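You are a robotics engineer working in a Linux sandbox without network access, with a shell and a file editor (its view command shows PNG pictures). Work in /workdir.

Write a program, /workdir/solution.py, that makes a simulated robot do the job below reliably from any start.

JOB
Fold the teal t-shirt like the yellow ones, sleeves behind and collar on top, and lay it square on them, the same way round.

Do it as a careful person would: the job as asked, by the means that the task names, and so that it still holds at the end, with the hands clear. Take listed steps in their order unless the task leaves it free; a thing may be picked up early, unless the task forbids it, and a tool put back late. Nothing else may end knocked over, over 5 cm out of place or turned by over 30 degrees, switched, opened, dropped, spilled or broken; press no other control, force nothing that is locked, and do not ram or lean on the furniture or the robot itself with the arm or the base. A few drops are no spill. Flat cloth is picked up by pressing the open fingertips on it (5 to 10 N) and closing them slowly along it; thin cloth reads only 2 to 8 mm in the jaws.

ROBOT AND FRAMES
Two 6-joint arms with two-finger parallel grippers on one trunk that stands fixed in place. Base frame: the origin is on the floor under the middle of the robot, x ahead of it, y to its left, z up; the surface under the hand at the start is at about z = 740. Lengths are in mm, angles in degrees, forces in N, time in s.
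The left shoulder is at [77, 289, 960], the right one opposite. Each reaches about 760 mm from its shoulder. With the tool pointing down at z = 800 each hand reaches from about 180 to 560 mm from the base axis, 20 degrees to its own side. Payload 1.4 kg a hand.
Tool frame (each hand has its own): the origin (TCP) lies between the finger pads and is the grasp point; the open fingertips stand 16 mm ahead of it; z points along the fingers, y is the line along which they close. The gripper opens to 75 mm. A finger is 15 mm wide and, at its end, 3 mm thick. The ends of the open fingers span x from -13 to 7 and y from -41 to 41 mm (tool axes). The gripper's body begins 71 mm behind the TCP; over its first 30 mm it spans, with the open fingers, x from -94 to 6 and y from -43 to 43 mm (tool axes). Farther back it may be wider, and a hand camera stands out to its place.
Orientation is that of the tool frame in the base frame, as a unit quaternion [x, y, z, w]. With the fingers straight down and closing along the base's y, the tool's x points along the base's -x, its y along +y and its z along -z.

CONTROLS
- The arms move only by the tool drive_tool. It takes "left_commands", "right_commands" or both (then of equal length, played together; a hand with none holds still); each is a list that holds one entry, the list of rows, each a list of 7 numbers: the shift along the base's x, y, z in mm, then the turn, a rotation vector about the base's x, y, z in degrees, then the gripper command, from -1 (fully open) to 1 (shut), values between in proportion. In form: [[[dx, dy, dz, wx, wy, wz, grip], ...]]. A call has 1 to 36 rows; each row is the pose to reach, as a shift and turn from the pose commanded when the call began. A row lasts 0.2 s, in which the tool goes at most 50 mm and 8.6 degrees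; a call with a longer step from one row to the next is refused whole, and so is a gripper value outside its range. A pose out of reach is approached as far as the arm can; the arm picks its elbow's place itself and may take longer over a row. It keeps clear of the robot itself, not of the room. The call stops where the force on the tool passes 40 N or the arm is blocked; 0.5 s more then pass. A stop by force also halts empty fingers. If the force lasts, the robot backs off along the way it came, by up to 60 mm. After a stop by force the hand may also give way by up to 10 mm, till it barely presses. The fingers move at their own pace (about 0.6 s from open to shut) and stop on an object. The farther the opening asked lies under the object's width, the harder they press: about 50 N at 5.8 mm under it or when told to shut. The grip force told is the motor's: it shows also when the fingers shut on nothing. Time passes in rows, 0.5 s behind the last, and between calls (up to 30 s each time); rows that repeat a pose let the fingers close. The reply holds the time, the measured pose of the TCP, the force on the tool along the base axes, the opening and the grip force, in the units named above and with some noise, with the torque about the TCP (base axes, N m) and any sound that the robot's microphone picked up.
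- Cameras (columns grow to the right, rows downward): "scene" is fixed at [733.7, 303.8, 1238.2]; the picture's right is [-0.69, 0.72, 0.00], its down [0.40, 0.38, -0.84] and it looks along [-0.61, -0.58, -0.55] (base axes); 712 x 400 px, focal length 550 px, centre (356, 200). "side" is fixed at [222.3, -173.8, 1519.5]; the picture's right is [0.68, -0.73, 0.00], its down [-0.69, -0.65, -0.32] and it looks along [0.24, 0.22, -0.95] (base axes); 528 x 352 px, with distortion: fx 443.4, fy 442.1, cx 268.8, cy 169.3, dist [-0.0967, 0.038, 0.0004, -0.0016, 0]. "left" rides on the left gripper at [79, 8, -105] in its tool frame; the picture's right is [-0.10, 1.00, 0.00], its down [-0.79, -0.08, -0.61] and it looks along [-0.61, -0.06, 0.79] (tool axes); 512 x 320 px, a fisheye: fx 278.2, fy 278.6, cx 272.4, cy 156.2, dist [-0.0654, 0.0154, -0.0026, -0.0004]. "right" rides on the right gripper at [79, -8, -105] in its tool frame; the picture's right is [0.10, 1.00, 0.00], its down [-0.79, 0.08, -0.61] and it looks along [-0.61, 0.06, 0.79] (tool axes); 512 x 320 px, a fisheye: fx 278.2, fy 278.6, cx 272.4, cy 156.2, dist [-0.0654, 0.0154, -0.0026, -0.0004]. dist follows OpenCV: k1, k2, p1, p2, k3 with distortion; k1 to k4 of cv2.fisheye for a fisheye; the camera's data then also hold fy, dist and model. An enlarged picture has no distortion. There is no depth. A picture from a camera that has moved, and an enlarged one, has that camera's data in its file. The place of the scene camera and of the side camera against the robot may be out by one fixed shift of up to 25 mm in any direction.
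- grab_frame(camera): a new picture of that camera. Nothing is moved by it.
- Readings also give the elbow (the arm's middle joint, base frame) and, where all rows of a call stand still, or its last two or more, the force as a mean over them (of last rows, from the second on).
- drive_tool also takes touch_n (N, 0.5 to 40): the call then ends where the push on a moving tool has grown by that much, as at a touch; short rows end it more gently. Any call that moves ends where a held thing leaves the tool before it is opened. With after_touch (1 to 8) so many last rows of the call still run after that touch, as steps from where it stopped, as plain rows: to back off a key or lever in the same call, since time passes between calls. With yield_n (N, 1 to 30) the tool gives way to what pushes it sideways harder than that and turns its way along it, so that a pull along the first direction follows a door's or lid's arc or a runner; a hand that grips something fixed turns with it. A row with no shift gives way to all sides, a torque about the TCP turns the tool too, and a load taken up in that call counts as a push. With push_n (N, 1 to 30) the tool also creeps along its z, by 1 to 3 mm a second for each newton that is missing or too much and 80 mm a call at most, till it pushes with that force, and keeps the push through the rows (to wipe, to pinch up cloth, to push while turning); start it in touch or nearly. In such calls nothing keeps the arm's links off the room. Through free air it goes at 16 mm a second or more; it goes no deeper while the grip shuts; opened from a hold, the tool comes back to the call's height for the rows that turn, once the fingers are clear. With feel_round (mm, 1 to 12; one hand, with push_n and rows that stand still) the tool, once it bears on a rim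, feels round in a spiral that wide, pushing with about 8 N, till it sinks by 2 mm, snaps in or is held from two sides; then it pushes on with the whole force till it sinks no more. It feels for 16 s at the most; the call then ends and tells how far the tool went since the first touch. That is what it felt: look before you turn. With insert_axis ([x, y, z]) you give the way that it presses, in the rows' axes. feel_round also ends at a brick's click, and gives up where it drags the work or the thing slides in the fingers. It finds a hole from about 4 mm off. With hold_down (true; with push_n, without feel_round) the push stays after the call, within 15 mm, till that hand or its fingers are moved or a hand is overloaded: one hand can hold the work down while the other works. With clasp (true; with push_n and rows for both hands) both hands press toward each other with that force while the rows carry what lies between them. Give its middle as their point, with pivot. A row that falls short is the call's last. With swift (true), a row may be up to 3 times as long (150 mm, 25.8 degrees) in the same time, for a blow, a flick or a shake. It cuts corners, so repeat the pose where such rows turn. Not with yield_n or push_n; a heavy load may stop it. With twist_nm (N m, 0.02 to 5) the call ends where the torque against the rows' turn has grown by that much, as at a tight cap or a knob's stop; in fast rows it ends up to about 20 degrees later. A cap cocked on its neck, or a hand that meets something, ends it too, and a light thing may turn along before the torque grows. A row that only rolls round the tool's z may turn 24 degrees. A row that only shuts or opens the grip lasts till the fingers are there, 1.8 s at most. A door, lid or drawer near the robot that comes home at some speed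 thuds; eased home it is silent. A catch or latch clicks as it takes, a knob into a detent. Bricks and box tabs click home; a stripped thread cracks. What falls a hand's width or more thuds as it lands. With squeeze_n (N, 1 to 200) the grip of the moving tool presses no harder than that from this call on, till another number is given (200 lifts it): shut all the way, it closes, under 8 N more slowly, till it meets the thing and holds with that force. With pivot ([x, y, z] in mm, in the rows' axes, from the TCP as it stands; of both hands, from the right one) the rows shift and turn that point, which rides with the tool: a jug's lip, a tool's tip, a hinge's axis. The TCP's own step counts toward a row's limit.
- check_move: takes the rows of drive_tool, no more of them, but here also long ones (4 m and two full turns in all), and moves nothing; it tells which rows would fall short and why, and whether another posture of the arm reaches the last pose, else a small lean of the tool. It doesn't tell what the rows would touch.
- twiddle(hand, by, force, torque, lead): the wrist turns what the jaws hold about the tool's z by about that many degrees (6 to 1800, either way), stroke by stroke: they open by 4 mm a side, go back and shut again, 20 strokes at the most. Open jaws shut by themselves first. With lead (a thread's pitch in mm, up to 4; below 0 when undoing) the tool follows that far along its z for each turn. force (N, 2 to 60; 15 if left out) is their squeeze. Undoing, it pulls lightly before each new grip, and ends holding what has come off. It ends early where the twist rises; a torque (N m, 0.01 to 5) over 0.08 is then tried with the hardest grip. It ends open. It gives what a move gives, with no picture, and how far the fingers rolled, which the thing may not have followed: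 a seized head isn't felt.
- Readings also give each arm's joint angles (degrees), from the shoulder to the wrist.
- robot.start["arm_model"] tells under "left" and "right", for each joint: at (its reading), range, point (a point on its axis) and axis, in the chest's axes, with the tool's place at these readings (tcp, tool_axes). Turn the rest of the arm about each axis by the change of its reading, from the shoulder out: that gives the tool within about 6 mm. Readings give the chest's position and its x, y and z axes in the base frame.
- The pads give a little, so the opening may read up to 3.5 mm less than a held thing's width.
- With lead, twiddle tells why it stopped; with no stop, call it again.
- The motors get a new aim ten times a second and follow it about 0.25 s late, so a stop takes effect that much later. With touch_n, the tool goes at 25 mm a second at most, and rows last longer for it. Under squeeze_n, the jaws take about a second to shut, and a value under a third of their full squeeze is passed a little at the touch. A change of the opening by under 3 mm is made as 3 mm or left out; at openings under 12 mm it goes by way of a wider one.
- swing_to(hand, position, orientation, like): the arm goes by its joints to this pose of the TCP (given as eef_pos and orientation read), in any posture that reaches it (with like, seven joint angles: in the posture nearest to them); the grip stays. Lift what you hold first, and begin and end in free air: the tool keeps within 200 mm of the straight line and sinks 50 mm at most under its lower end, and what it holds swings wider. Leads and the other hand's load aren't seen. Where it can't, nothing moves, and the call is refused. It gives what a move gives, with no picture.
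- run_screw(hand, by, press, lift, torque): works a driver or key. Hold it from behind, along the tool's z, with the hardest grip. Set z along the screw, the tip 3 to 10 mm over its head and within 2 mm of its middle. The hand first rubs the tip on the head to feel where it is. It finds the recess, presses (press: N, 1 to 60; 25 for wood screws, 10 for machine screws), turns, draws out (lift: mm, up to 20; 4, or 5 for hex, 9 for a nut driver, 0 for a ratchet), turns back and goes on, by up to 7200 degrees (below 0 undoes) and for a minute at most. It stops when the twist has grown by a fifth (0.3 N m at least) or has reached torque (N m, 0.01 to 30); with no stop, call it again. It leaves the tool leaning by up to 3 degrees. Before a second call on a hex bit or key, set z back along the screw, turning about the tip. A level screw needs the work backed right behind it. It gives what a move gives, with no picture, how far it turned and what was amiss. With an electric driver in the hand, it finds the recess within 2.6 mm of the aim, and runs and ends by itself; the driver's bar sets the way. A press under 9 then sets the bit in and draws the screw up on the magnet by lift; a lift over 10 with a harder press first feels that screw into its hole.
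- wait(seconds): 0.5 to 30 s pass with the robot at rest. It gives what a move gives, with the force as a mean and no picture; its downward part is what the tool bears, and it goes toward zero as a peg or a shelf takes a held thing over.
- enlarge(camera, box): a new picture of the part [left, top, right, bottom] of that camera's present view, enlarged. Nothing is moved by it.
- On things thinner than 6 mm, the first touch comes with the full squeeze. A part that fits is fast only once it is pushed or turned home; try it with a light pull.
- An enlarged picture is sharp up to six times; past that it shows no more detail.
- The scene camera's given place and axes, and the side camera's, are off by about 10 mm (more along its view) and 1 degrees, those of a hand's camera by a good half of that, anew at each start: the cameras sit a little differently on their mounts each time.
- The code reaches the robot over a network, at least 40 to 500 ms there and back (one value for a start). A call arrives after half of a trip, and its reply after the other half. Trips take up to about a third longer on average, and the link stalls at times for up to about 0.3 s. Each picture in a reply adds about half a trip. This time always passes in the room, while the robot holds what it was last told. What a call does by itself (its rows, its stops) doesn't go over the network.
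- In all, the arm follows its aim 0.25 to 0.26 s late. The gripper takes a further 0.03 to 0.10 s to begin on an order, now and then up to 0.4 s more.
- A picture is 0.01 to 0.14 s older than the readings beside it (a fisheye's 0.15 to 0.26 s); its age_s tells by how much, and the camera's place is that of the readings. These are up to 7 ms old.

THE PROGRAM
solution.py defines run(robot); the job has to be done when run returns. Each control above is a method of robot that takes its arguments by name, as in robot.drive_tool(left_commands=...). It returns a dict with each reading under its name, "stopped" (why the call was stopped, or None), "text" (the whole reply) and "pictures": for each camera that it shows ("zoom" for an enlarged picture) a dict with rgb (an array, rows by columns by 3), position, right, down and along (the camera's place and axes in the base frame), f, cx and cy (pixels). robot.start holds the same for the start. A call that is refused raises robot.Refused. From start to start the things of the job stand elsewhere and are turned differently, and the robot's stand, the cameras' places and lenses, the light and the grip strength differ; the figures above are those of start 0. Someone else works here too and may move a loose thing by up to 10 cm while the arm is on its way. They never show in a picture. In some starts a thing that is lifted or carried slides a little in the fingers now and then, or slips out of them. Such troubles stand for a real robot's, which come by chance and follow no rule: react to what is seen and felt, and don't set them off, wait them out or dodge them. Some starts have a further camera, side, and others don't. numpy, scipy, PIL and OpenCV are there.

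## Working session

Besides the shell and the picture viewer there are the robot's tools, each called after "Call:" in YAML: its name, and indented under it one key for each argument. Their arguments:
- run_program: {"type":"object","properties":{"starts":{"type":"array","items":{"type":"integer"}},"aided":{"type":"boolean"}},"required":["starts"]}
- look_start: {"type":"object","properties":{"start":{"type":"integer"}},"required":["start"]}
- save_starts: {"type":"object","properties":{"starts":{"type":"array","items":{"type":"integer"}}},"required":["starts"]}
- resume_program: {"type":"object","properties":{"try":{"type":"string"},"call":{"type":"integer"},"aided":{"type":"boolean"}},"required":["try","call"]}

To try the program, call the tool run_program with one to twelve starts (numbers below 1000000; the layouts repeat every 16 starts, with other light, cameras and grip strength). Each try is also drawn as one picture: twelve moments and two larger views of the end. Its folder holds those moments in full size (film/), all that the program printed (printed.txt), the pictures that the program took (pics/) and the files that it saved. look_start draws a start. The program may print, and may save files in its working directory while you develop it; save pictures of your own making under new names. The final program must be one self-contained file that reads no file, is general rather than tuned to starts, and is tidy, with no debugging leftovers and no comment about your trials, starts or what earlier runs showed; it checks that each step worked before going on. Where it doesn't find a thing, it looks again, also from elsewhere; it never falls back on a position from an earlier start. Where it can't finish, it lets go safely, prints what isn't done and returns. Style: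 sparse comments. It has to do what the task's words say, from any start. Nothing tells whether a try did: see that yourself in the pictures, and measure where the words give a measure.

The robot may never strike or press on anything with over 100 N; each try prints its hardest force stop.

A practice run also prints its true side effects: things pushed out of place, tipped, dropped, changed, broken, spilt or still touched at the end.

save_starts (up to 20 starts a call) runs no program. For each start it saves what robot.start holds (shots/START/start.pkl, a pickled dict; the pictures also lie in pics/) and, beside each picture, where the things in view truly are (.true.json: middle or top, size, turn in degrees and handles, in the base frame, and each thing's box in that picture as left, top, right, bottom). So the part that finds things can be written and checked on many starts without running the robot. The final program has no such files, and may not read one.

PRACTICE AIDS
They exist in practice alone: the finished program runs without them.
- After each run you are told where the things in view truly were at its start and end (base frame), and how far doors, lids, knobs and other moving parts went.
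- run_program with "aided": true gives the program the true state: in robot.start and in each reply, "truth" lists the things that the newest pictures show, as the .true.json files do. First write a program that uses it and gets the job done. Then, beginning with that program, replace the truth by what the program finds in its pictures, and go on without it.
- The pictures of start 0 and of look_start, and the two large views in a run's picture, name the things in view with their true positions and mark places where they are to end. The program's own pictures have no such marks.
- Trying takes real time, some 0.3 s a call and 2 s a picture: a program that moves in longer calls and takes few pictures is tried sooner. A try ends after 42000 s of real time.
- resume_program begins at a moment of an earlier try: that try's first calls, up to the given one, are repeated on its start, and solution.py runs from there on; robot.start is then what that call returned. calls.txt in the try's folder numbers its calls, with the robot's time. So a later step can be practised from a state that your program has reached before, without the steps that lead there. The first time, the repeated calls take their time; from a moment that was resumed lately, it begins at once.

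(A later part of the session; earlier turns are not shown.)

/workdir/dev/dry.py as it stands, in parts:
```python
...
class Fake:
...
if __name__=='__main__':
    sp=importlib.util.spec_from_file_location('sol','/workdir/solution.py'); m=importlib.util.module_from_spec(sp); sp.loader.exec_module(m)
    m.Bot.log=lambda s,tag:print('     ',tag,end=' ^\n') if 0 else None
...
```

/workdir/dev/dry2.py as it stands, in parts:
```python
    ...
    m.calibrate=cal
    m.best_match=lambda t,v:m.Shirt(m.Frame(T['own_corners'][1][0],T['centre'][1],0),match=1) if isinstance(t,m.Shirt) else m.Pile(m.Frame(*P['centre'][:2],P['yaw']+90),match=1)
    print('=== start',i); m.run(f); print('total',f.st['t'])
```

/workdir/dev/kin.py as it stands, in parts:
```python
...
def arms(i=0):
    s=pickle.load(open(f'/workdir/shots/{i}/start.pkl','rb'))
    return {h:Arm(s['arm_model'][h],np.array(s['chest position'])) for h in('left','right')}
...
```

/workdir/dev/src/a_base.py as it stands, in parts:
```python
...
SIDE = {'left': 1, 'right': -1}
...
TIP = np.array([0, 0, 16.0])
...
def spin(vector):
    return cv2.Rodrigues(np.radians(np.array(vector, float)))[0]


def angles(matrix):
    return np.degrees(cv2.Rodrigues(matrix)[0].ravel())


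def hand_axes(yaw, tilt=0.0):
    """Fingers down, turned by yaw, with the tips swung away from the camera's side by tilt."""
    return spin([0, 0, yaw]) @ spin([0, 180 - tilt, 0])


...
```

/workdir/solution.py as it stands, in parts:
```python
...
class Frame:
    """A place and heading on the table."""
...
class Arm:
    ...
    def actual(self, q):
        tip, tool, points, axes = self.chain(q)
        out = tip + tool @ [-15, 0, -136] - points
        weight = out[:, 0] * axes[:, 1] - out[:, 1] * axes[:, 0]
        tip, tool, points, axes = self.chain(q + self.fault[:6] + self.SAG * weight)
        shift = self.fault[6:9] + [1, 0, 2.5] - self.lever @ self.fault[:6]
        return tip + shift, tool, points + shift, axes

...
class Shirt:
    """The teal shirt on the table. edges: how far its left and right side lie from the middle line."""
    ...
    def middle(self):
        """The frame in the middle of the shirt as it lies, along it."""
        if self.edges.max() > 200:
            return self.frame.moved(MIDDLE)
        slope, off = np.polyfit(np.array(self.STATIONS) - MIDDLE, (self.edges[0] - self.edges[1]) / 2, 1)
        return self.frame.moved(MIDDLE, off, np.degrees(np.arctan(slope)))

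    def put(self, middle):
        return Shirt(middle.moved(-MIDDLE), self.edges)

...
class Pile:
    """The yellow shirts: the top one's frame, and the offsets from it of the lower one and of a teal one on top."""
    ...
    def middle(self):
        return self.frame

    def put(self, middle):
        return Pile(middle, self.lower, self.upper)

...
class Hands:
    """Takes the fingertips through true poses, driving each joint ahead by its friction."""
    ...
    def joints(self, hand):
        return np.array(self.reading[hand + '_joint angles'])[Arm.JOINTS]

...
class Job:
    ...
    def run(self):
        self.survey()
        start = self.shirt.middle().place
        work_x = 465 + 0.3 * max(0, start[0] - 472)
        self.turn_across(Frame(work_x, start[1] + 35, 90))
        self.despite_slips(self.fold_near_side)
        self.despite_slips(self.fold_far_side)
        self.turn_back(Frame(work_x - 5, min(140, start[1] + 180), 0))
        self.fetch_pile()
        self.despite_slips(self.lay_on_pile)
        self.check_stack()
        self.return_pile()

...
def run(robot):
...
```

```bash
cd /workdir/dev; (F3=9 F5=7 GAP=0 OMP_NUM_THREADS=1 python3 dry2.py 0 1 2 3 4 5 7 8 9 10 13 15 > /tmp/d1.txt 2>&1 & F3=-9 F5=-7 GAP=0 OMP_NUM_THREADS=1 python3 dry2.py 0 1 2 3 4 5 7 8 9 10 13 15 > /tmp/d2.txt 2>&1; wait); for f in /tmp/d1.txt /tmp/d2.txt; do echo $f; grep -E "===|DRY|Not done|Error" $f | cut -c1-150 | head -60; done
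```

```text
/tmp/d1.txt
=== start 0
DRY t=46.0 rows=15 ikerr=0 gap=(120, 'wrist', 'wrist', 14) low=77 plate=-1 qL=[ 65.  18. 152. -11. 118. -35.] qR=[ 47.   8. 169. -26. 113. -53.]
DRY t=48.0 rows=6 ikerr=0 gap=(101, 'wrist', 'wrist', 3) low=86 plate=2 qL=[ 70.  -7. 142.  22. 119. -30.] qR=[ 53. -28. 157.  21. 114. -47.]
=== start 1
DRY t=45.8 rows=15 ikerr=0 gap=(113, 'wrist', 'wrist', 14) low=79 plate=0 qL=[ 58.  11. 163. -19. 116. -42.] qR=[ 57.  14. 159. -18. 116. -43.]
DRY t=47.8 rows=6 ikerr=0 gap=(93, 'wrist', 'wrist', 3) low=87 plate=3 qL=[ 64. -19. 152.  22. 118. -36.] qR=[ 62. -15. 149.  20. 117. -38.]
=== start 2
DRY t=46.8 rows=15 ikerr=0 gap=(123, 'wrist', 'wrist', 13) low=75 plate=-3 qL=[ 23.  -3. 168. -11.  97. -75.] qR=[ 68.  27. 135.  -3. 119. -32.]
DRY t=48.8 rows=6 ikerr=0 gap=(117, 'wrist', 'wrist', 3) low=85 plate=6 qL=[ 25. -36. 155.  33.  99. -73.] qR=[ 72.   7. 128.  24. 119. -27.]
=== start 3
DRY t=46.0 rows=15 ikerr=0 gap=(113, 'wrist', 'wrist', 14) low=79 plate=0 qL=[ 58.  11. 163. -19. 116. -42.] qR=[ 57.  14. 159. -18. 116. -43.]
DRY t=48.0 rows=6 ikerr=0 gap=(93, 'wrist', 'wrist', 3) low=87 plate=3 qL=[ 64. -19. 152.  22. 118. -36.] qR=[ 62. -15. 149.  20. 117. -38.]
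=== start 4
DRY t=21.2 rows=7 ikerr=0 gap=(166, 'fore', 'wrist', 0) low=49 plate=8 qL=[ 26.  75.  42.  58.  90. -15.] qR=[ 33.  25. 134.  15.  91.  61.]
DRY t=46.2 rows=15 ikerr=0 gap=(113, 'wrist', 'wrist', 14) low=79 plate=0 qL=[ 58.  11. 163. -19. 116. -42.] qR=[ 57.  14. 159. -18. 116. -43.]
DRY t=48.2 rows=6 ikerr=0 gap=(93, 'wrist', 'wrist', 3) low=87 plate=3 qL=[ 64. -19. 152.  22. 118. -36.] qR=[ 62. -15. 149.  20. 117. -38.]
=== start 5
DRY t=46.6 rows=15 ikerr=0 gap=(123, 'wrist', 'wrist', 13) low=75 plate=-3 qL=[ 23.  -3. 168. -11.  97. -75.] qR=[ 68.  27. 136.  -3. 119. -32.]
DRY t=48.6 rows=6 ikerr=0 gap=(117, 'wrist', 'wrist', 3) low=85 plate=6 qL=[ 25. -36. 155.  33.  98. -73.] qR=[ 72.   7. 128.  24. 119. -27.]
=== start 7
DRY t=21.2 rows=7 ikerr=0 gap=(152, 'fore', 'wrist', 0) low=52 plate=5 qL=[ 15.  63.  66.  46.  91. -26.] qR=[ 47.  36. 117.  22.  91.  75.]
DRY t=46.4 rows=15 ikerr=0 gap=(123, 'wrist', 'wrist', 13) low=75 plate=-3 qL=[ 23.  -3. 168. -11.  97. -75.] qR=[ 68.  27. 136.  -3. 119. -32.]
DRY t=48.4 rows=6 ikerr=0 gap=(117, 'wrist', 'wrist', 3) low=85 plate=6 qL=[ 25. -36. 155.  33.  99. -73.] qR=[ 72.   7. 128.  24. 119. -27.]
DRY t=97.6 rows=9 ikerr=0 gap=(506, 'upper', 'upper', 0) low=76 plate=6 qL=[  4. -11. 115.  60.  81. -62.] qR=[-44.  10. 153.  13.  81.  46.]
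DRY t=100.2 rows=9 ikerr=0 gap=(474, 'grip', 'cam', 5) low=80 plate=-1 qL=[  4. -11. 115.  60.  81. -62.] qR=[-40.   4. 162.  11.  81.  58.]
=== start 8
DRY t=46.6 rows=15 ikerr=0 gap=(110, 'wrist', 'wrist', 14) low=77 plate=-1 qL=[ 45.   4. 171. -22. 110. -55.] qR=[ 64.  20. 147. -10. 118. -36.]
=== start 9
DRY t=46.2 rows=15 ikerr=0 gap=(120, 'wrist', 'wrist', 14) low=77 plate=-1 qL=[ 65.  18. 152. -11. 118. -35.] qR=[ 47.   8. 169. -26. 113. -53.]
DRY t=48.2 rows=6 ikerr=0 gap=(101, 'wrist', 'wrist', 3) low=86 plate=2 qL=[ 70.  -7. 142.  22. 119. -30.] qR=[ 53. -29. 157.  21. 115. -48.]
=== start 10
DRY t=21.0 rows=7 ikerr=0 gap=(152, 'fore', 'wrist', 0) low=52 plate=5 qL=[ 15.  63.  66.  46.  91. -26.] qR=[ 47.  36. 117.  22.  91.  75.]
DRY t=46.2 rows=15 ikerr=0 gap=(123, 'wrist', 'wrist', 13) low=75 plate=-3 qL=[ 23.  -3. 168. -11.  97. -75.] qR=[ 68.  27. 136.  -3. 119. -32.]
DRY t=48.2 rows=6 ikerr=0 gap=(117, 'wrist', 'wrist', 3) low=85 plate=6 qL=[ 25. -36. 155.  33.  98. -73.] qR=[ 72.   7. 128.  24. 119. -27.]
=== start 13
DRY t=46.4 rows=15 ikerr=0 gap=(110, 'wrist', 'wrist', 14) low=77 plate=-1 qL=[ 45.   4. 171. -22. 110. -55.] qR=[ 64.  20. 147. -10. 118. -36.]
=== start 15
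DRY t=46.6 rows=15 ikerr=0 gap=(110, 'wrist', 'wrist', 14) low=77 plate=-1 qL=[ 45.   4. 171. -22. 110. -55.] qR=[ 64.  20. 147. -10. 118. -36.]
/tmp/d2.txt
=== start 0
=== start 1
=== start 2
DRY t=28.8 rows=32 ikerr=0 gap=(208, 'grip', 'wrist', 0) low=-28 plate=161 qL=[-11.  28. 104.  55.  89.  53.] qR=[ 11.  60.  60.  32.  57. -28.]
=== start 3
=== start 4
=== start 5
DRY t=28.6 rows=32 ikerr=0 gap=(204, 'grip', 'wrist', 0) low=-28 plate=161 qL=[-11.  28. 104.  55.  89.  53.] qR=[ 11.  60.  60.  32.  57. -28.]
=== start 7
DRY t=28.8 rows=32 ikerr=0 gap=(200, 'grip', 'wrist', 0) low=-3 plate=88 qL=[-12.  26. 108.  54.  90.  53.] qR=[ 13.  59.  58.  39.  61. -30.]
DRY t=145.4 rows=19 ikerr=0 gap=(71, 'grip', 'grip', 0) low=111 plate=7 qL=[ 54.  20. 129.  11.  83. -42.] qR=[ 37.  -6. 160.   6.  86. -38.]
=== start 8
DRY t=28.8 rows=32 ikerr=0 gap=(212, 'grip', 'wrist', 0) low=-8 plate=159 qL=[ -3.  27. 106.  55.  89.  61.] qR=[  7.  62.  52.  45.  58. -35.]
=== start 9
=== start 10
DRY t=28.6 rows=32 ikerr=0 gap=(200, 'grip', 'wrist', 0) low=-3 plate=88 qL=[-12.  26. 108.  54.  90.  53.] qR=[ 13.  59.  58.  39.  61. -30.]
=== start 13
=== start 15
```

```bash
cd /workdir/dev; cat > dry3.py <<'E'
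"""True-frame clearances along all planned rows, for given wrist faults."""
import os, sys, importlib.util, numpy as np
from dry import Fake
for i in sys.argv[1:]:
    sp=importlib.util.spec_from_file_location('sol','/workdir/solution.py'); m=importlib.util.module_from_spec(sp); sp.loader.exec_module(m)
    f=Fake(int(i)); d0=f.drive_tool
    import dry; dry.print=lambda *a:None
    def drive(**kw):
        r=d0(**kw)
        for h in m.HANDS: r[h+'_joint angles']=np.insert(f.q[h],2,0).tolist()
        return r
    f.drive_tool=drive
    T=[t for t in f.start['truth'] if 'teal' in t['name']][0]; P=[t for t in f.start['truth'] if 'yellow' in t['name'] and t['centre'][2]>760][0]
    def ok(s,*a):
        r=s.put(s.middle()); r.match=1; return r
    m.Pile.with_shirt=ok; m.Pile.overhang=lambda s,v:np.zeros(4); m.Shirt.seen=ok; m.Pile.seen=ok; m.Hands.views=lambda s,h=0:[]
    def cal(a,v,s):
        for x in a: x.fault[[3,5]]=float(os.environ.get("F3",0)),float(os.environ.get("F5",0))
        return s
    m.calibrate=cal
    m.best_match=lambda t,v:m.Shirt(m.Frame(T['own_corners'][1][0],T['centre'][1],0),match=1) if isinstance(t,m.Shirt) else m.Pile(m.Frame(*P['centre'][:2],P['yaw']+90),match=1)
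    pl=m.Hands.plan_leg; W={}
    def plan(s,stops,pace):
        rows=pl(s,stops,pace); fr=sys._getframe(1); names=[]
        while fr:
            names.append(fr.f_code.co_name); fr=fr.f_back
        name=[n for n in names if n in('turn_across','turn_back','fold_near_side','fold_far_side','lay_on_pile','push','survey','check_stack')]
        name=(name or ['other'])[0]
        for h in stops:
            tip,tool=s.arms[h].actual(s.q[h])[:2]
            if tip[2]>775: continue
            cam=(tip+tool@[88,0,-131])[2]-16-740; body=min((tip+tool@[-94,y,-87])[2] for y in(-43,43))-740; lean=np.degrees(np.arccos(-tool[2,2]))
            w=W.setdefault((name,h[0]),[999,999,0]); w[:]=min(w[0],cam),min(w[1],body),max(w[2],lean)
        return rows
    m.Hands.plan_leg=plan
    out=sys.stdout; import io; sys.stdout=buf=io.StringIO(); m.run(f); sys.stdout=out
    print(i,' '.join(f'{k[0][:9]}.{k[1]}:{w[0]:.0f}/{w[1]:.0f}/{w[2]:.0f}' for k,w in W.items() if w[2]>20),[l for l in buf.getvalue().split('\n') if 'Not done' in l or 'Error' in l])
E
export OMP_NUM_THREADS=1; (for F in 0 -3; do echo F $F; F3=$F python3 dry3.py 2 7 8 9; done > /tmp/d1.txt 2>&1 & for F in -6 -9; do echo F $F; F3=$F python3 dry3.py 2 7 8 9; done > /tmp/d2.txt 2>&1; wait); cat /tmp/d1.txt /tmp/d2.txt
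```

```text
F 0
2 turn_acro.l:71/91/24 turn_acro.r:42/90/36 fold_near.l:113/70/30 fold_near.r:109/66/30 turn_back.l:82/93/21 lay_on_pi.l:73/126/25 lay_on_pi.r:73/126/25 []
7 turn_acro.r:50/90/33 fold_near.l:113/70/30 fold_near.r:109/66/30 lay_on_pi.l:73/126/25 lay_on_pi.r:73/126/25 []
8 turn_acro.l:64/91/27 turn_acro.r:57/90/30 fold_near.l:109/66/30 fold_near.r:109/66/30 turn_back.l:82/93/21 lay_on_pi.l:73/126/25 lay_on_pi.r:73/126/25 []
9 turn_acro.l:71/91/24 fold_near.l:109/66/30 fold_near.r:109/66/30 lay_on_pi.l:73/126/25 lay_on_pi.r:73/126/25 []
F -3
2 turn_acro.l:64/91/27 turn_acro.r:34/90/39 fold_near.l:109/66/30 fold_near.r:109/66/30 turn_back.l:75/93/24 lay_on_pi.l:73/126/25 lay_on_pi.r:73/126/25 []
7 turn_acro.r:42/90/36 fold_near.l:109/66/30 fold_near.r:109/66/30 turn_back.l:82/93/21 lay_on_pi.l:73/126/25 lay_on_pi.r:73/126/25 []
8 turn_acro.l:56/91/30 turn_acro.r:42/90/36 fold_near.l:109/66/30 fold_near.r:109/66/30 turn_back.l:75/93/24 lay_on_pi.l:73/126/25 lay_on_pi.r:73/126/25 []
9 turn_acro.l:64/91/27 turn_acro.r:72/90/24 fold_near.l:109/66/30 fold_near.r:109/66/30 turn_back.l:82/93/21 lay_on_pi.l:73/126/25 lay_on_pi.r:73/126/25 []
F -6
2 turn_acro.l:49/91/33 turn_acro.r:26/90/42 fold_near.l:109/66/30 fold_near.r:109/66/30 turn_back.l:68/93/27 lay_on_pi.l:73/126/25 lay_on_pi.r:73/126/27 []
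7 turn_acro.r:34/90/39 fold_near.l:109/66/30 fold_near.r:109/66/30 turn_back.l:75/93/24 lay_on_pi.l:73/126/25 lay_on_pi.r:73/126/25 []
8 turn_acro.l:49/91/33 turn_acro.r:34/90/39 fold_near.l:109/66/30 fold_near.r:109/66/30 turn_back.l:68/93/27 lay_on_pi.l:73/126/25 lay_on_pi.r:73/126/27 []
9 turn_acro.l:56/91/30 turn_acro.r:65/90/27 fold_near.l:109/66/30 fold_near.r:109/66/30 turn_back.l:75/93/24 lay_on_pi.l:73/126/25 lay_on_pi.r:73/126/25 []
F -9
2 turn_acro.l:41/91/36 turn_acro.r:10/90/48 fold_near.l:109/66/30 fold_near.r:109/66/30 turn_back.l:61/93/30 lay_on_pi.l:73/126/25 lay_on_pi.r:67/126/29 []
7 turn_acro.r:26/90/42 fold_near.l:109/66/30 fold_near.r:109/66/30 turn_back.l:68/93/27 lay_on_pi.l:73/126/25 lay_on_pi.r:73/126/27 []
8 turn_acro.l:41/91/36 turn_acro.r:26/90/42 fold_near.l:109/66/30 fold_near.r:109/66/30 turn_back.l:60/93/30 lay_on_pi.l:73/126/25 lay_on_pi.r:67/126/29 []
9 turn_acro.l:49/91/33 turn_acro.r:57/90/30 fold_near.l:109/66/30 fold_near.r:109/66/30 turn_back.l:68/93/27 lay_on_pi.l:73/126/25 lay_on_pi.r:73/126/25 []
```

Call:
run_program:
  starts: [10,1008,1009,1010,1012,1013,1015,1016,1017,1019,1021,1022]
  aided: true

```text
start 10: the program ran to its end; ended at 242 s after 123 calls; force stops 0; side effects: none; picture: runs/018_start10/film.png
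truly, at the start (base frame, mm): teal t-shirt middle [424.0, 85.0, 742.0], its own corners (two of the hem, then the upper outer ends) [[193.0, 252.0, 742.0], [193.0, -81.0, 742.0], [539.0, -167.0, 743.0], [539.0, 337.0, 743.0]], the middle of its top edge [627.0, 85.0, 742.0], 100% lying open; folded yellow t-shirt middle [322.0, -283.0, 771.0], turned -90.0 degrees; folded yellow t-shirt middle [332.0, -280.0, 750.0], turned -92.0 degrees; wooden tray middle [353.0, 525.0, 752.0], turned -90.0 degrees
truly, at the end (base frame, mm): teal t-shirt middle [335.0, -262.0, 793.0], its own corners (two of the hem, then the upper outer ends) [[422.0, -235.0, 791.0], [433.0, -305.0, 786.0], [380.0, -195.0, 798.0], [396.0, -299.0, 792.0]], the middle of its top edge [449.0, -256.0, 783.0], 28% lying open; folded yellow t-shirt middle [340.0, -271.0, 771.0], turned -89.0 degrees; folded yellow t-shirt middle [352.0, -268.0, 750.0], turned -89.0 degrees; wooden tray middle [353.0, 525.0, 752.0], turned -90.0 degrees

start 1008: the program ran to its end; ended at 327 s after 160 calls; force stops 0; side effects: none; picture: runs/018_start1008/film.png
truly, at the start (base frame, mm): teal t-shirt middle [474.0, -65.0, 742.0], its own corners (two of the hem, then the upper outer ends) [[243.0, 102.0, 742.0], [243.0, -231.0, 742.0], [589.0, -317.0, 743.0], [589.0, 187.0, 743.0]], the middle of its top edge [677.0, -65.0, 742.0], 100% lying open; folded yellow t-shirt middle [394.0, -444.0, 771.0], turned -85.0 degrees; folded yellow t-shirt middle [407.0, -436.0, 750.0], turned -88.0 degrees; wooden tray middle [403.0, 375.0, 752.0], turned -90.0 degrees
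truly, at the end (base frame, mm): teal t-shirt middle [380.0, -437.0, 792.0], its own corners (two of the hem, then the upper outer ends) [[479.0, -390.0, 790.0], [475.0, -470.0, 791.0], [426.0, -384.0, 795.0], [427.0, -461.0, 789.0]], the middle of its top edge [493.0, -421.0, 785.0], 30% lying open; folded yellow t-shirt middle [388.0, -444.0, 771.0], turned -84.0 degrees; wooden tray middle [403.0, 375.0, 752.0], turned -90.0 degrees; folded yellow t-shirt middle [400.0, -435.0, 750.0], turned -84.0 degrees

start 1009: the program ran to its end; ended at 266 s after 137 calls; force stops 0; side effects: none; picture: runs/018_start1009/film.png
truly, at the start (base frame, mm): teal t-shirt middle [474.0, -15.0, 742.0], its own corners (two of the hem, then the upper outer ends) [[242.0, 152.0, 742.0], [243.0, -181.0, 742.0], [589.0, -267.0, 743.0], [589.0, 238.0, 743.0]], the middle of its top edge [677.0, -15.0, 742.0], 100% lying open; folded yellow t-shirt middle [423.0, -389.0, 771.0], turned -90.0 degrees; folded yellow t-shirt middle [433.0, -386.0, 750.0], turned -93.0 degrees; wooden tray middle [403.0, 425.0, 752.0], turned -90.0 degrees
truly, at the end (base frame, mm): teal t-shirt middle [407.0, -372.0, 793.0], its own corners (two of the hem, then the upper outer ends) [[502.0, -326.0, 789.0], [507.0, -407.0, 788.0], [465.0, -317.0, 796.0], [449.0, -412.0, 791.0]], the middle of its top edge [520.0, -371.0, 783.0], 28% lying open; folded yellow t-shirt middle [420.0, -379.0, 771.0], turned -90.0 degrees; folded yellow t-shirt middle [431.0, -376.0, 750.0], turned -89.0 degrees; wooden tray middle [403.0, 425.0, 752.0], turned -90.0 degrees

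start 1010: the program ran to its end; ended at 203 s after 121 calls; force stops 0; side effects: none; picture: runs/018_start1010/film.png
truly, at the start (base frame, mm): teal t-shirt middle [524.0, 85.0, 742.0], its own corners (two of the hem, then the upper outer ends) [[292.0, 252.0, 742.0], [293.0, -81.0, 742.0], [639.0, -167.0, 743.0], [639.0, 338.0, 743.0]], the middle of its top edge [727.0, 85.0, 742.0], 100% lying open; folded yellow t-shirt middle [411.0, -293.0, 771.0], turned -84.0 degrees; folded yellow t-shirt middle [423.0, -285.0, 750.0], turned -87.0 degrees
truly, at the end (base frame, mm): teal t-shirt middle [416.0, -282.0, 792.0], its own corners (two of the hem, then the upper outer ends) [[508.0, -242.0, 791.0], [500.0, -318.0, 790.0], [477.0, -232.0, 796.0], [466.0, -304.0, 789.0]], the middle of its top edge [532.0, -268.0, 782.0], 31% lying open; folded yellow t-shirt middle [420.0, -284.0, 771.0], turned -87.0 degrees; folded yellow t-shirt middle [431.0, -280.0, 750.0], turned -87.0 degrees; wooden tray middle [453.0, 525.0, 752.0], turned -90.0 degrees

start 1012: the program ran to its end; ended at 286 s after 136 calls; force stops 0; side effects: none; picture: runs/018_start1012/film.png
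truly, at the start (base frame, mm): teal t-shirt middle [424.0, -15.0, 742.0], its own corners (two of the hem, then the upper outer ends) [[193.0, 152.0, 742.0], [193.0, -181.0, 742.0], [539.0, -267.0, 743.0], [539.0, 237.0, 743.0]], the middle of its top edge [627.0, -15.0, 742.0], 100% lying open; folded yellow t-shirt middle [332.0, -369.0, 771.0], turned -85.0 degrees; folded yellow t-shirt middle [344.0, -361.0, 750.0], turned -87.0 degrees; wooden tray middle [353.0, 425.0, 752.0], turned -90.0 degrees
truly, at the end (base frame, mm): teal t-shirt middle [337.0, -353.0, 792.0], its own corners (two of the hem, then the upper outer ends) [[431.0, -299.0, 791.0], [437.0, -370.0, 792.0], [378.0, -298.0, 796.0], [385.0, -379.0, 791.0]], the middle of its top edge [450.0, -334.0, 786.0], 29% lying open; folded yellow t-shirt middle [347.0, -361.0, 771.0], turned -83.0 degrees; folded yellow t-shirt middle [358.0, -352.0, 750.0], turned -83.0 degrees; wooden tray middle [353.0, 425.0, 752.0], turned -90.0 degrees

start 1013: the program ran to its end; ended at 237 s after 128 calls; force stops 0; side effects: none; picture: runs/018_start1013/film.png
truly, at the start (base frame, mm): teal t-shirt middle [524.0, 85.0, 742.0], its own corners (two of the hem, then the upper outer ends) [[293.0, 252.0, 742.0], [293.0, -81.0, 742.0], [639.0, -167.0, 743.0], [639.0, 337.0, 743.0]], the middle of its top edge [727.0, 85.0, 742.0], 100% lying open; folded yellow t-shirt middle [523.0, -301.0, 771.0], turned -88.0 degrees; folded yellow t-shirt middle [533.0, -297.0, 750.0], turned -91.0 degrees; wooden tray middle [453.0, 525.0, 752.0], turned -90.0 degrees
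truly, at the end (base frame, mm): teal t-shirt middle [526.0, -288.0, 793.0], its own corners (two of the hem, then the upper outer ends) [[607.0, -242.0, 791.0], [612.0, -303.0, 790.0], [570.0, -223.0, 795.0], [579.0, -325.0, 791.0]], the middle of its top edge [647.0, -288.0, 782.0], 29% lying open; folded yellow t-shirt middle [534.0, -294.0, 771.0], turned -87.0 degrees; folded yellow t-shirt middle [547.0, -290.0, 750.0], turned -88.0 degrees; wooden tray middle [453.0, 525.0, 752.0], turned -90.0 degrees

start 1015: the program ran to its end; ended at 122 s after 67 calls; force stops 0; side effects: none; picture: runs/018_start1015/film.png
truly, at the start (base frame, mm): teal t-shirt middle [424.0, 85.0, 742.0], its own corners (two of the hem, then the upper outer ends) [[192.0, 252.0, 742.0], [193.0, -81.0, 742.0], [539.0, -167.0, 743.0], [539.0, 338.0, 743.0]], the middle of its top edge [627.0, 85.0, 742.0], 100% lying open; folded yellow t-shirt middle [306.0, -248.0, 771.0], turned -93.0 degrees; folded yellow t-shirt middle [316.0, -248.0, 750.0], turned -95.0 degrees; wooden tray middle [353.0, 525.0, 752.0], turned -90.0 degrees
truly, at the end (base frame, mm): teal t-shirt middle [466.0, 143.0, 747.0], its own corners (two of the hem, then the upper outer ends) [[237.0, 213.0, 742.0], [244.0, 127.0, 741.0], [593.0, 208.0, 745.0], [570.0, 99.0, 741.0]], the middle of its top edge [661.0, 140.0, 742.0], 51% lying open; folded yellow t-shirt middle [311.0, -224.0, 771.0], turned -103.0 degrees; folded yellow t-shirt middle [319.0, -229.0, 750.0], turned -104.0 degrees; wooden tray middle [353.0, 525.0, 752.0], turned -90.0 degrees

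start 1016: the program ran to its end; ended at 219 s after 135 calls; force stops 0; side effects: none; picture: runs/018_start1016/film.png
truly, at the start (base frame, mm): teal t-shirt middle [524.0, 35.0, 742.0], its own corners (two of the hem, then the upper outer ends) [[292.0, 202.0, 742.0], [293.0, -131.0, 742.0], [639.0, -217.0, 743.0], [639.0, 288.0, 743.0]], the middle of its top edge [727.0, 35.0, 742.0], 100% lying open; folded yellow t-shirt middle [423.0, -310.0, 771.0], turned -93.0 degrees; folded yellow t-shirt middle [433.0, -310.0, 750.0], turned -95.0 degrees; wooden tray middle [453.0, 475.0, 752.0], turned -90.0 degrees
truly, at the end (base frame, mm): teal t-shirt middle [418.0, -305.0, 793.0], its own corners (two of the hem, then the upper outer ends) [[510.0, -275.0, 790.0], [501.0, -330.0, 791.0], [475.0, -248.0, 796.0], [467.0, -339.0, 791.0]], the middle of its top edge [536.0, -315.0, 782.0], 29% lying open; folded yellow t-shirt middle [422.0, -307.0, 771.0], turned -92.0 degrees; folded yellow t-shirt middle [433.0, -308.0, 750.0], turned -92.0 degrees; wooden tray middle [453.0, 475.0, 752.0], turned -90.0 degrees

start 1017: the program ran to its end; ended at 195 s after 114 calls; force stops 0; side effects: none; picture: runs/018_start1017/film.png
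truly, at the start (base frame, mm): teal t-shirt middle [474.0, -65.0, 742.0], its own corners (two of the hem, then the upper outer ends) [[243.0, 102.0, 742.0], [243.0, -231.0, 742.0], [589.0, -317.0, 743.0], [589.0, 187.0, 743.0]], the middle of its top edge [677.0, -65.0, 742.0], 100% lying open; folded yellow t-shirt middle [359.0, -445.0, 771.0], turned -91.0 degrees; folded yellow t-shirt middle [369.0, -443.0, 750.0], turned -93.0 degrees; wooden tray middle [403.0, 375.0, 752.0], turned -90.0 degrees
truly, at the end (base frame, mm): teal t-shirt middle [364.0, -429.0, 793.0], its own corners (two of the hem, then the upper outer ends) [[480.0, -379.0, 791.0], [452.0, -470.0, 790.0], [428.0, -378.0, 803.0], [402.0, -471.0, 791.0]], the middle of its top edge [474.0, -426.0, 786.0], 28% lying open; folded yellow t-shirt middle [365.0, -429.0, 771.0], turned -95.0 degrees; wooden tray middle [403.0, 375.0, 752.0], turned -90.0 degrees; folded yellow t-shirt middle [374.0, -431.0, 750.0], turned -95.0 degrees

start 1019: the program ran to its end; ended at 249 s after 134 calls; force stops 0; side effects: none; picture: runs/018_start1019/film.png
truly, at the start (base frame, mm): teal t-shirt middle [474.0, -65.0, 742.0], its own corners (two of the hem, then the upper outer ends) [[243.0, 102.0, 742.0], [243.0, -231.0, 742.0], [589.0, -317.0, 743.0], [589.0, 187.0, 743.0]], the middle of its top edge [677.0, -65.0, 742.0], 100% lying open; folded yellow t-shirt middle [359.0, -427.0, 771.0], turned -95.0 degrees; folded yellow t-shirt middle [369.0, -429.0, 750.0], turned -97.0 degrees; wooden tray middle [403.0, 375.0, 752.0], turned -90.0 degrees
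truly, at the end (base frame, mm): teal t-shirt middle [365.0, -403.0, 792.0], its own corners (two of the hem, then the upper outer ends) [[471.0, -375.0, 790.0], [454.0, -453.0, 792.0], [424.0, -371.0, 795.0], [410.0, -435.0, 789.0]], the middle of its top edge [475.0, -417.0, 787.0], 29% lying open; folded yellow t-shirt middle [370.0, -414.0, 771.0], turned -98.0 degrees; wooden tray middle [403.0, 375.0, 752.0], turned -90.0 degrees; folded yellow t-shirt middle [379.0, -417.0, 750.0], turned -98.0 degrees

start 1021: the program ran to its end; ended at 254 s after 148 calls; force stops 0; side effects: none; picture: runs/018_start1021/film.png
truly, at the start (base frame, mm): teal t-shirt middle [474.0, 35.0, 742.0], its own corners (two of the hem, then the upper outer ends) [[243.0, 202.0, 742.0], [243.0, -131.0, 742.0], [589.0, -217.0, 743.0], [589.0, 287.0, 743.0]], the middle of its top edge [677.0, 35.0, 742.0], 100% lying open; folded yellow t-shirt middle [381.0, -324.0, 771.0], turned -80.0 degrees; folded yellow t-shirt middle [392.0, -312.0, 750.0], turned -82.0 degrees; wooden tray middle [403.0, 475.0, 752.0], turned -90.0 degrees
truly, at the end (base frame, mm): teal t-shirt middle [376.0, -314.0, 792.0], its own corners (two of the hem, then the upper outer ends) [[465.0, -231.0, 791.0], [482.0, -329.0, 791.0], [423.0, -268.0, 793.0], [425.0, -317.0, 787.0]], the middle of its top edge [482.0, -291.0, 788.0], 30% lying open; folded yellow t-shirt middle [384.0, -316.0, 771.0], turned -79.0 degrees; folded yellow t-shirt middle [393.0, -307.0, 750.0], turned -78.0 degrees; wooden tray middle [403.0, 475.0, 752.0], turned -90.0 degrees

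start 1022: the program ran to its end; ended at 272 s after 145 calls; force stops 0; side effects: none; picture: runs/018_start1022/film.png
truly, at the start (base frame, mm): teal t-shirt middle [474.0, -15.0, 742.0], its own corners (two of the hem, then the upper outer ends) [[243.0, 152.0, 742.0], [243.0, -181.0, 742.0], [589.0, -267.0, 743.0], [589.0, 237.0, 743.0]], the middle of its top edge [677.0, -15.0, 742.0], 100% lying open; folded yellow t-shirt middle [354.0, -378.0, 771.0], turned -93.0 degrees; folded yellow t-shirt middle [364.0, -378.0, 750.0], turned -96.0 degrees; wooden tray middle [403.0, 425.0, 752.0], turned -90.0 degrees
truly, at the end (base frame, mm): teal t-shirt middle [345.0, -378.0, 792.0], its own corners (two of the hem, then the upper outer ends) [[451.0, -318.0, 792.0], [435.0, -417.0, 790.0], [400.0, -314.0, 796.0], [398.0, -400.0, 789.0]], the middle of its top edge [456.0, -385.0, 785.0], 31% lying open; folded yellow t-shirt middle [350.0, -374.0, 771.0], turned -92.0 degrees; folded yellow t-shirt middle [360.0, -374.0, 750.0], turned -92.0 degrees; wooden tray middle [403.0, 425.0, 752.0], turned -90.0 degrees
```

```bash
cd /workdir/dev; grep -H -E "Not done|Error|out of reach" ../runs/018_*/log.txt | cut -c1-300; tail -22 ../runs/018_start1015/log.txt | grep -v TRUTH | cut -c1-240; OMP_NUM_THREADS=1 python3 t_s2.py 018 10 1008 1009 1010 1012 1013 1016 1017 1019 1021 1022 | cut -c1-260; grep -H OVER ../runs/018_*/log.txt
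```

```text
../runs/018_start1015/log.txt:[63] push<push rows=9 t=119.1 real=1764 | r [237, -323, 752] e=[6, 6, 0] F=[-2, 3, 1] w=54.5  right hand out of reach, approached as far as the arm can
../runs/018_start1015/log.txt:[64] push<push rows=4 t=120.0 real=1766 | r [236, -325, 756] e=[5, 4, -126] F=[1, 2, -4] w=54.5  right hand out of reach, approached as far as the arm can
../runs/018_start1015/log.txt:Not done: an arm did not get through (it fell short)
   FOUND the shirt with both sides folded shirt hem=[394. -90.] yaw=89.8 mid=[399. 139.] 87.5 edges=[[98, 86, 80], [89, 93, 106]] match=0.90
[49] hover<hover_over_shirt rows=20 t=89.9 real=1413 | l [427, 253, 833] e=[1, 0, 1] F=[0, 0, 2] w=75.1 | r [373, -5, 836] e=[0, 0, 4] F=[-10, -8, -1] w=75.1  
      hover shirt hem=[398. -91.] yaw=91.7 mid=[397. 138.] 88.6 edges=[[97, 89, 75], [87, 95, 111]] match=0.75
[52] press<slide rows=7 t=92.6 real=1460 | l [422, 252, 747] e=[-4, -1, 1] F=[-1, 1, 8] w=75.1 | r [368, -8, 748] e=[-5, -2, 2] F=[5, 5, 9] w=75.1  
[53] slide<bring_shirt rows=32 t=99.9 real=1711 | l [578, 212, 812] e=[1, 0, -5] F=[11, -1, -1] w=75.1 | r [314, 67, 815] e=[1, 0, -2] F=[4, 4, -1] w=75.1  
[54] find<find_shirt rows=20 t=104.6 real=1722 | l [425, 263, 959] e=[0, 0, -1] F=[8, -1, 2] w=75.1 | r [425, 7, 956] e=[0, -1, -4] F=[8, 8, 4] w=75.1  
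   FOUND the narrowed shirt shirt hem=[234. 142.] yaw=1.5 mid=[463. 146.] 0.2 edges=[[97, 89, 84], [89, 91, 96]] match=0.81
[57] park_left<fetch_pile rows=4 t=106.7 real=1730 | l [329, 302, 953] e=[-1, 2, 3] F=[3, 0, 2] w=75.1  
[58] find<find_pile rows=13 t=110.0 real=1738 | r [290, -258, 977] e=[0, -1, 2] F=[5, 1, 2] w=75.1  
   FOUND the yellow pile pile [ 302. -250.] -2.8 lower=[ 7.  4. -3.] upper=None match=1.00
   PUSH 1.0 {'turn': -10}
[60] hover<push rows=14 t=113.8 real=1747 | r [243, -373, 874] e=[-1, 0, -1] F=[0, 0, 3] w=54.5  
      hover pile [ 298. -252.] -2.4 lower=[ 7.  4. -3.] upper=None match=1.00
[62] push<push rows=9 t=116.6 real=1755 | r [243, -366, 751] e=[-1, 0, -1] F=[2, -3, -3] w=54.5  
[63] push<push rows=9 t=119.1 real=1764 | r [237, -323, 752] e=[6, 6, 0] F=[-2, 3, 1] w=54.5  right hand out of reach, approached as far as the arm can
[64] push<push rows=4 t=120.0 real=1766 | r [236, -325, 756] e=[5, 4, -126] F=[1, 2, -4] w=54.5  right hand out of reach, approached as far as the arm can
Not done: an arm did not get through (it fell short)
[65] let_go<run rows=6 t=121.5 real=1770 | l [331, 299, 956] e=[5, -7, -93] F=[2, 0, 2] w=75.1 | r [249, -331, 768] e=[15, 1, -88] F=[0, -1, 3] w=75.1 stopped in row 4 (right hand): the arm was blocked (arm near the robot's body); the comma
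10 {} pile [ 352. -113.] -9.0 est [1, 1] 1 centre [-5, 9] neck [110, 13] 783 corners [[84, 35], [93, -36], [43, 76], [57, -28]] top 814 upper=[7. 3. 1.] match=1.00
1008 {} pile [ 390. -148.] 2.0 est [0, -1] 1 centre [-7, 6] neck [106, 12] 786 corners [[96, 44], [84, -35], [44, 55], [37, -21]] top 814 upper=[8. 1. 1.] match=0.78
1009 {} pile [ 442. -120.] -2.0 est [-1, 1] 1 centre [-13, 8] neck [100, 6] 783 corners [[83, 52], [86, -29], [46, 62], [28, -33]] top 816 upper=[ 4.  2. -1.] match=0.92
1010 {} pile [ 406. -107.] 4.0 est [-2, -1] 1 centre [-3, 2] neck [114, 10] 782 corners [[92, 37], [78, -40], [62, 49], [46, -22]] top 812 upper=[ 9. -0.  0.] match=0.94
1012 {} pile [ 371. -109.] -8.0 est [1, 2] 1 centre [-8, 10] neck [105, 15] 787 corners [[91, 52], [88, -19], [39, 60], [35, -22]] top 809 upper=[7. 2. 2.] match=0.85
1013 {} pile [452. -85.] 21.0 est [3, -3] 1 centre [-7, 6] neck [113, -1] 782 corners [[76, 48], [78, -13], [39, 69], [44, -34]] top 814 upper=[6. 3. 2.] match=0.97
1016 {} pile [ 426. -108.] 1.0 est [0, -1] 2 centre [-4, 2] neck [114, -4] 782 corners [[87, 34], [80, -19], [51, 61], [45, -30]] top 814 upper=[ 5. -0.  0.] match=0.99
1017 {} pile [ 379. -138.] -3.0 est [-1, -1] 2 centre [-2, 1] neck [108, 13] 787 corners [[109, 60], [90, -32], [58, 57], [40, -38]] top 814 upper=[9. 1. 1.] match=1.00
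1019 {} pile [ 401. -144.] -7.0 est [0, -1] 2 centre [-6, 9] neck [104, 13] 790 corners [[94, 52], [90, -27], [47, 50], [43, -16]] top 816 upper=[9. 2. 1.] match=0.81
1021 {} pile [ 372. -113.] 4.0 est [-2, -4] 2 centre [-8, 4] neck [101, 6] 789 corners [[95, 68], [93, -31], [47, 40], [40, -9]] top 818 upper=[3. 1. 2.] match=0.72
1022 {} pile [ 381. -112.] -4.0 est [0, -1] 1 centre [-5, -4] neck [107, -8] 785 corners [[99, 58], [86, -40], [48, 61], [48, -25]] top 814 upper=[ 7. -2. -1.] match=0.82
../runs/018_start10/log.txt:   OVER [-7. -1. -2. 13.]
../runs/018_start1008/log.txt:   OVER [-6. 13. -1. 18.]
../runs/018_start1009/log.txt:   OVER [-5. -0. -6.  8.]
../runs/018_start1010/log.txt:   OVER [-6.  9.  2.  9.]
../runs/018_start1012/log.txt:   OVER [-5.  1.  1. 19.]
../runs/018_start1013/log.txt:   OVER [-0. -6. -3.  8.]
../runs/018_start1016/log.txt:   OVER [-7.  6. -3.  5.]
../runs/018_start1017/log.txt:   OVER [-9.  3. -2.  7.]
../runs/018_start1019/log.txt:   OVER [-10.   3.   5.  21.]
../runs/018_start1021/log.txt:   OVER [-7.  6. -7. 24.]
../runs/018_start1022/log.txt:   OVER [-8. 13.  0.  5.]
```

View /tmp/m.png

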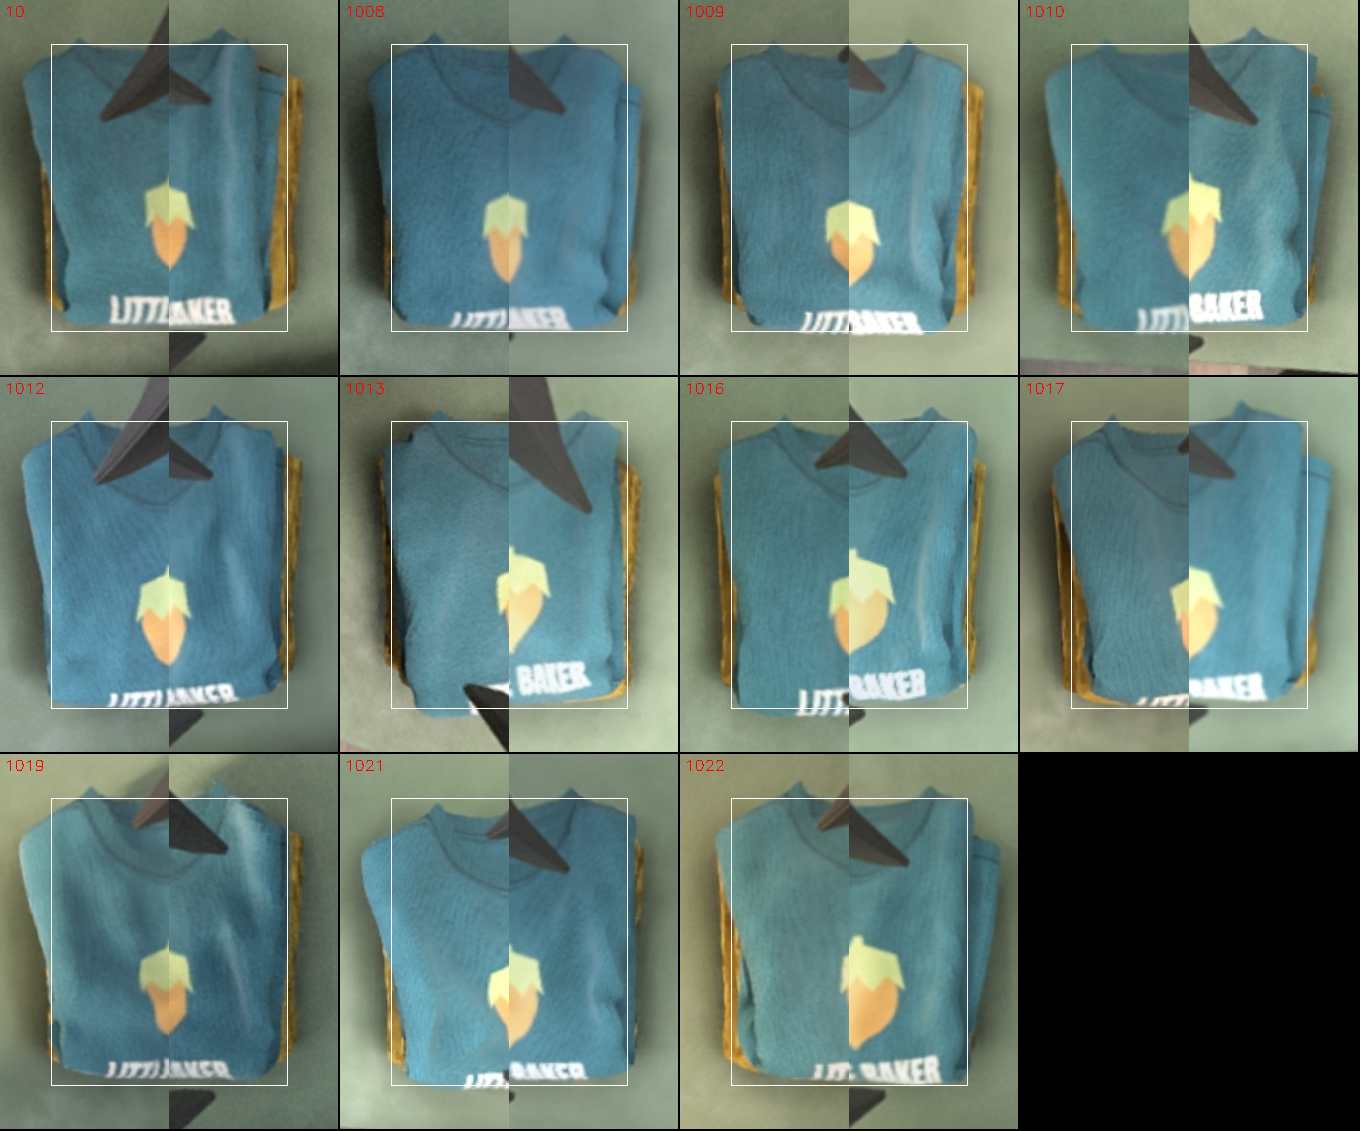

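```bash
cd /workdir/dev; sed -n '/^\[65\]/p' ../runs/018_start1015/log.txt | cut -c150-700; grep SURVEY ../runs/018_start1015/log.txt | cut -c170-; cp -r src src_018; cat src/a_base.py src/b_find.py src/c_move.py > /workdir/solution.py; cat >> /workdir/solution.py <<'E'

def run(robot):
    H=Hands(robot)
    def check(name,hand,tip,tool,jaws,step=(-5,0,0),n=26):
        t0,R0=H.sent[hand]; tip=np.array(tip,float); step=np.array(step,float)
        P=[np.r_[tip[0]+60,tip[1],900],tip+[60,0,0]]+[tip+k*step for k in range(n)]
        rows=[np.r_[p-tool@TIP-t0+R0@TIP,angles(tool@R0.T),np.clip(1-jaws/37.5,-1,1)].tolist() for p in P]
        o='left' if hand=='right' else 'right'
        away=[[0,250*SIDE[o],50,0,0,0,-1]]*len(rows)
        try: txt=robot.check_move(**{hand+'_commands':[rows],o+'_commands':[away]})['text']
        except robot.Refused as e: txt='REFUSED '+str(e)
        print('##',name,hand,tip,'row3=tip; ',txt[:330].replace('\n',' / '),flush=True)
    for y in(-370,-325,-280,-200):
        for z in(752,790,830):
            check(f'push z{z}','right',[280,y,z],hand_axes(-104,-10),55)
    for jaws in(0,30,75): check(f'push jaws{jaws}','right',[280,-325,752],hand_axes(-104,-10),jaws)
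    for lean in(6,12,20): check(f'push lean{lean}','right',[280,-325,752],spin([0,lean,0])@hand_axes(-104,-10),55)
    for tilt in(0,-20): check(f'push tilt{tilt}','right',[280,-325,752],hand_axes(-104,tilt),55)
    for yaw in(-94,-84): check(f'push yaw{yaw}','right',[280,-325,752],hand_axes(yaw,-10),55)
    for y in(-100,-200,-300): check('push back','right',[280,y,752],hand_axes(94,-10),55)
    for h,ys in(('left',(150,220,290)),('right',(-230,-160,-90))):
        for y in ys: check('nearfold',h,[320,y,752],spin([0,30,0])@hand_axes(-90*SIDE[h]),4)
    for h,y in(('left',-40),('right',-175)):
        for lean in(20,33): check(f'lay{lean}',h,[300,y,806],spin([0,-lean,0])@hand_axes(-90*SIDE[h],25),4)
    check('slide','right',[330,-35,744],hand_axes(-35),75); check('slide','right',[330,-130,744],hand_axes(-35),75)
    check('look','right',[330,-260,975],hand_axes(0),75)
E
```

```text
1 stopped in row 4 (right hand): the arm was blocked (arm near the robot's body); the commanded pose is now the measured one stops so far: 1 stopped in row 4 (right hand): the arm was blocked (arm near the robot's body); the commanded pose is now the measured one
match=0.98 [[0.3, 0.7, 1.4, -1.2, -0.3, 6.9, 0.5, 1.3, 0.0, -0.4, 0.0, 0.1, -3.8, -0.3, -2.1], [0.6, 0.2, 0.5, -2.3, 1.7, 3.5, -0.5, -1.3, -0.0, 0.4, 0.2, -0.1, 3.4, -4.2, -6.9]]
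```

Call:
run_program:
  starts: [1015]
  aided: true

```text
start 1015: the program ran to its end; ended at 7 s after 38 calls; force stops 0; side effects: none; picture: runs/019_start1015/film.png
truly, at the start (base frame, mm): teal t-shirt middle [424.0, 85.0, 742.0], its own corners (two of the hem, then the upper outer ends) [[192.0, 252.0, 742.0], [193.0, -81.0, 742.0], [539.0, -167.0, 743.0], [539.0, 338.0, 743.0]], the middle of its top edge [627.0, 85.0, 742.0], 100% lying open; folded yellow t-shirt middle [306.0, -248.0, 771.0], turned -93.0 degrees; folded yellow t-shirt middle [316.0, -248.0, 750.0], turned -95.0 degrees; wooden tray middle [353.0, 525.0, 752.0], turned -90.0 degrees
truly, at the end (base frame, mm): teal t-shirt middle [424.0, 85.0, 742.0], its own corners (two of the hem, then the upper outer ends) [[192.0, 252.0, 742.0], [193.0, -81.0, 742.0], [539.0, -167.0, 743.0], [539.0, 338.0, 743.0]], the middle of its top edge [627.0, 85.0, 742.0], 100% lying open; folded yellow t-shirt middle [306.0, -248.0, 771.0], turned -93.0 degrees; folded yellow t-shirt middle [316.0, -248.0, 750.0], turned -95.0 degrees; wooden tray middle [353.0, 525.0, 752.0], turned -90.0 degrees
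1 is at the shoulder); short by 45.0 mm and 33.0 degrees; another posture of the arm reaches the last pose)
## nearfold left [320. 220. 752.] row3=tip;  left hand would fall short: row 1, 2 (row 1: joint 4 at its end (1 is at the shoulder); short by 25.0 mm and 31.0 degrees; another posture of the arm reaches the last pose)
## nearfold left [320. 290. 752.] row3=tip;  left hand would fall short: row 1, 2 (row 1: joint 4 at its end (1 is at the shoulder); short by 24.0 mm and 31.0 degrees; another posture of the arm reaches the last pose)
## nearfold right [ 320. -230.  752.] row3=tip;  right hand would fall short: row 1, 2 (row 1: joint 4 at its end (1 is at the shoulder); short by 78.0 mm and 31.0 degrees; another posture of the arm reaches the last pose)
## nearfold right [ 320. -160.  752.] row3=tip;  right hand would fall short: row 1, 2 (row 1: joint 4 at its end (1 is at the shoulder); short by 71.0 mm and 36.0 degrees; another posture of the arm reaches the last pose)
## nearfold right [320. -90. 752.] row3=tip;  right hand would fall short: row 1, 2 (row 1: joint 4 at its end (1 is at the shoulder); short by 66.0 mm and 42.0 degrees; another posture of the arm reaches the last pose)
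## lay20 left [300. -40. 806.] row3=tip;  left hand would fall short: row 14, 15, 16, 17, 18, 19, 20, 21, 22, 23, 24, 25, 26, 27, 28 (row 14: the arm would meet the robot's body; short by 5.0 mm and 0.0 degrees; no clear posture reaches the last pose from here)
## lay33 left [300. -40. 806.] row3=tip;  left hand would fall short: row 10, 11, 12, 13, 14, 15, 16, 17, 18, 19, 20, 21, 22, 23, 24, 25, 26, 27, 28 (row 10: the arm would meet the robot's body; short by 8.0 mm and 0.0 degrees; no clear posture reaches the last pose from here)
## lay20 right [ 300. -175.  806.] row3=tip;  right hand would fall short: row 14, 15, 16, 17, 18, 19, 20, 21, 22, 23, 24, 25, 26, 27, 28 (row 14: the arm would meet the robot's body; short by 5.0 mm and 0.0 degrees; no clear posture reaches the last pose from here)
## lay33 right [ 300. -175.  806.] row3=tip;  right hand would fall short: row 10, 11, 12, 13, 14, 15, 16, 17, 18, 19, 20, 21, 22, 23, 24, 25, 26, 27, 28 (row 10: the arm would meet the robot's body; short by 8.0 mm and 0.0 degrees; no clear posture reaches the last pose from here)
## slide right [330. -35. 744.] row3=tip;  every row is in reach
## slide right [ 330. -130.  744.] row3=tip;  every row is in reach
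## look right [ 330. -260.  975.] row3=tip;  every row is in reach
```

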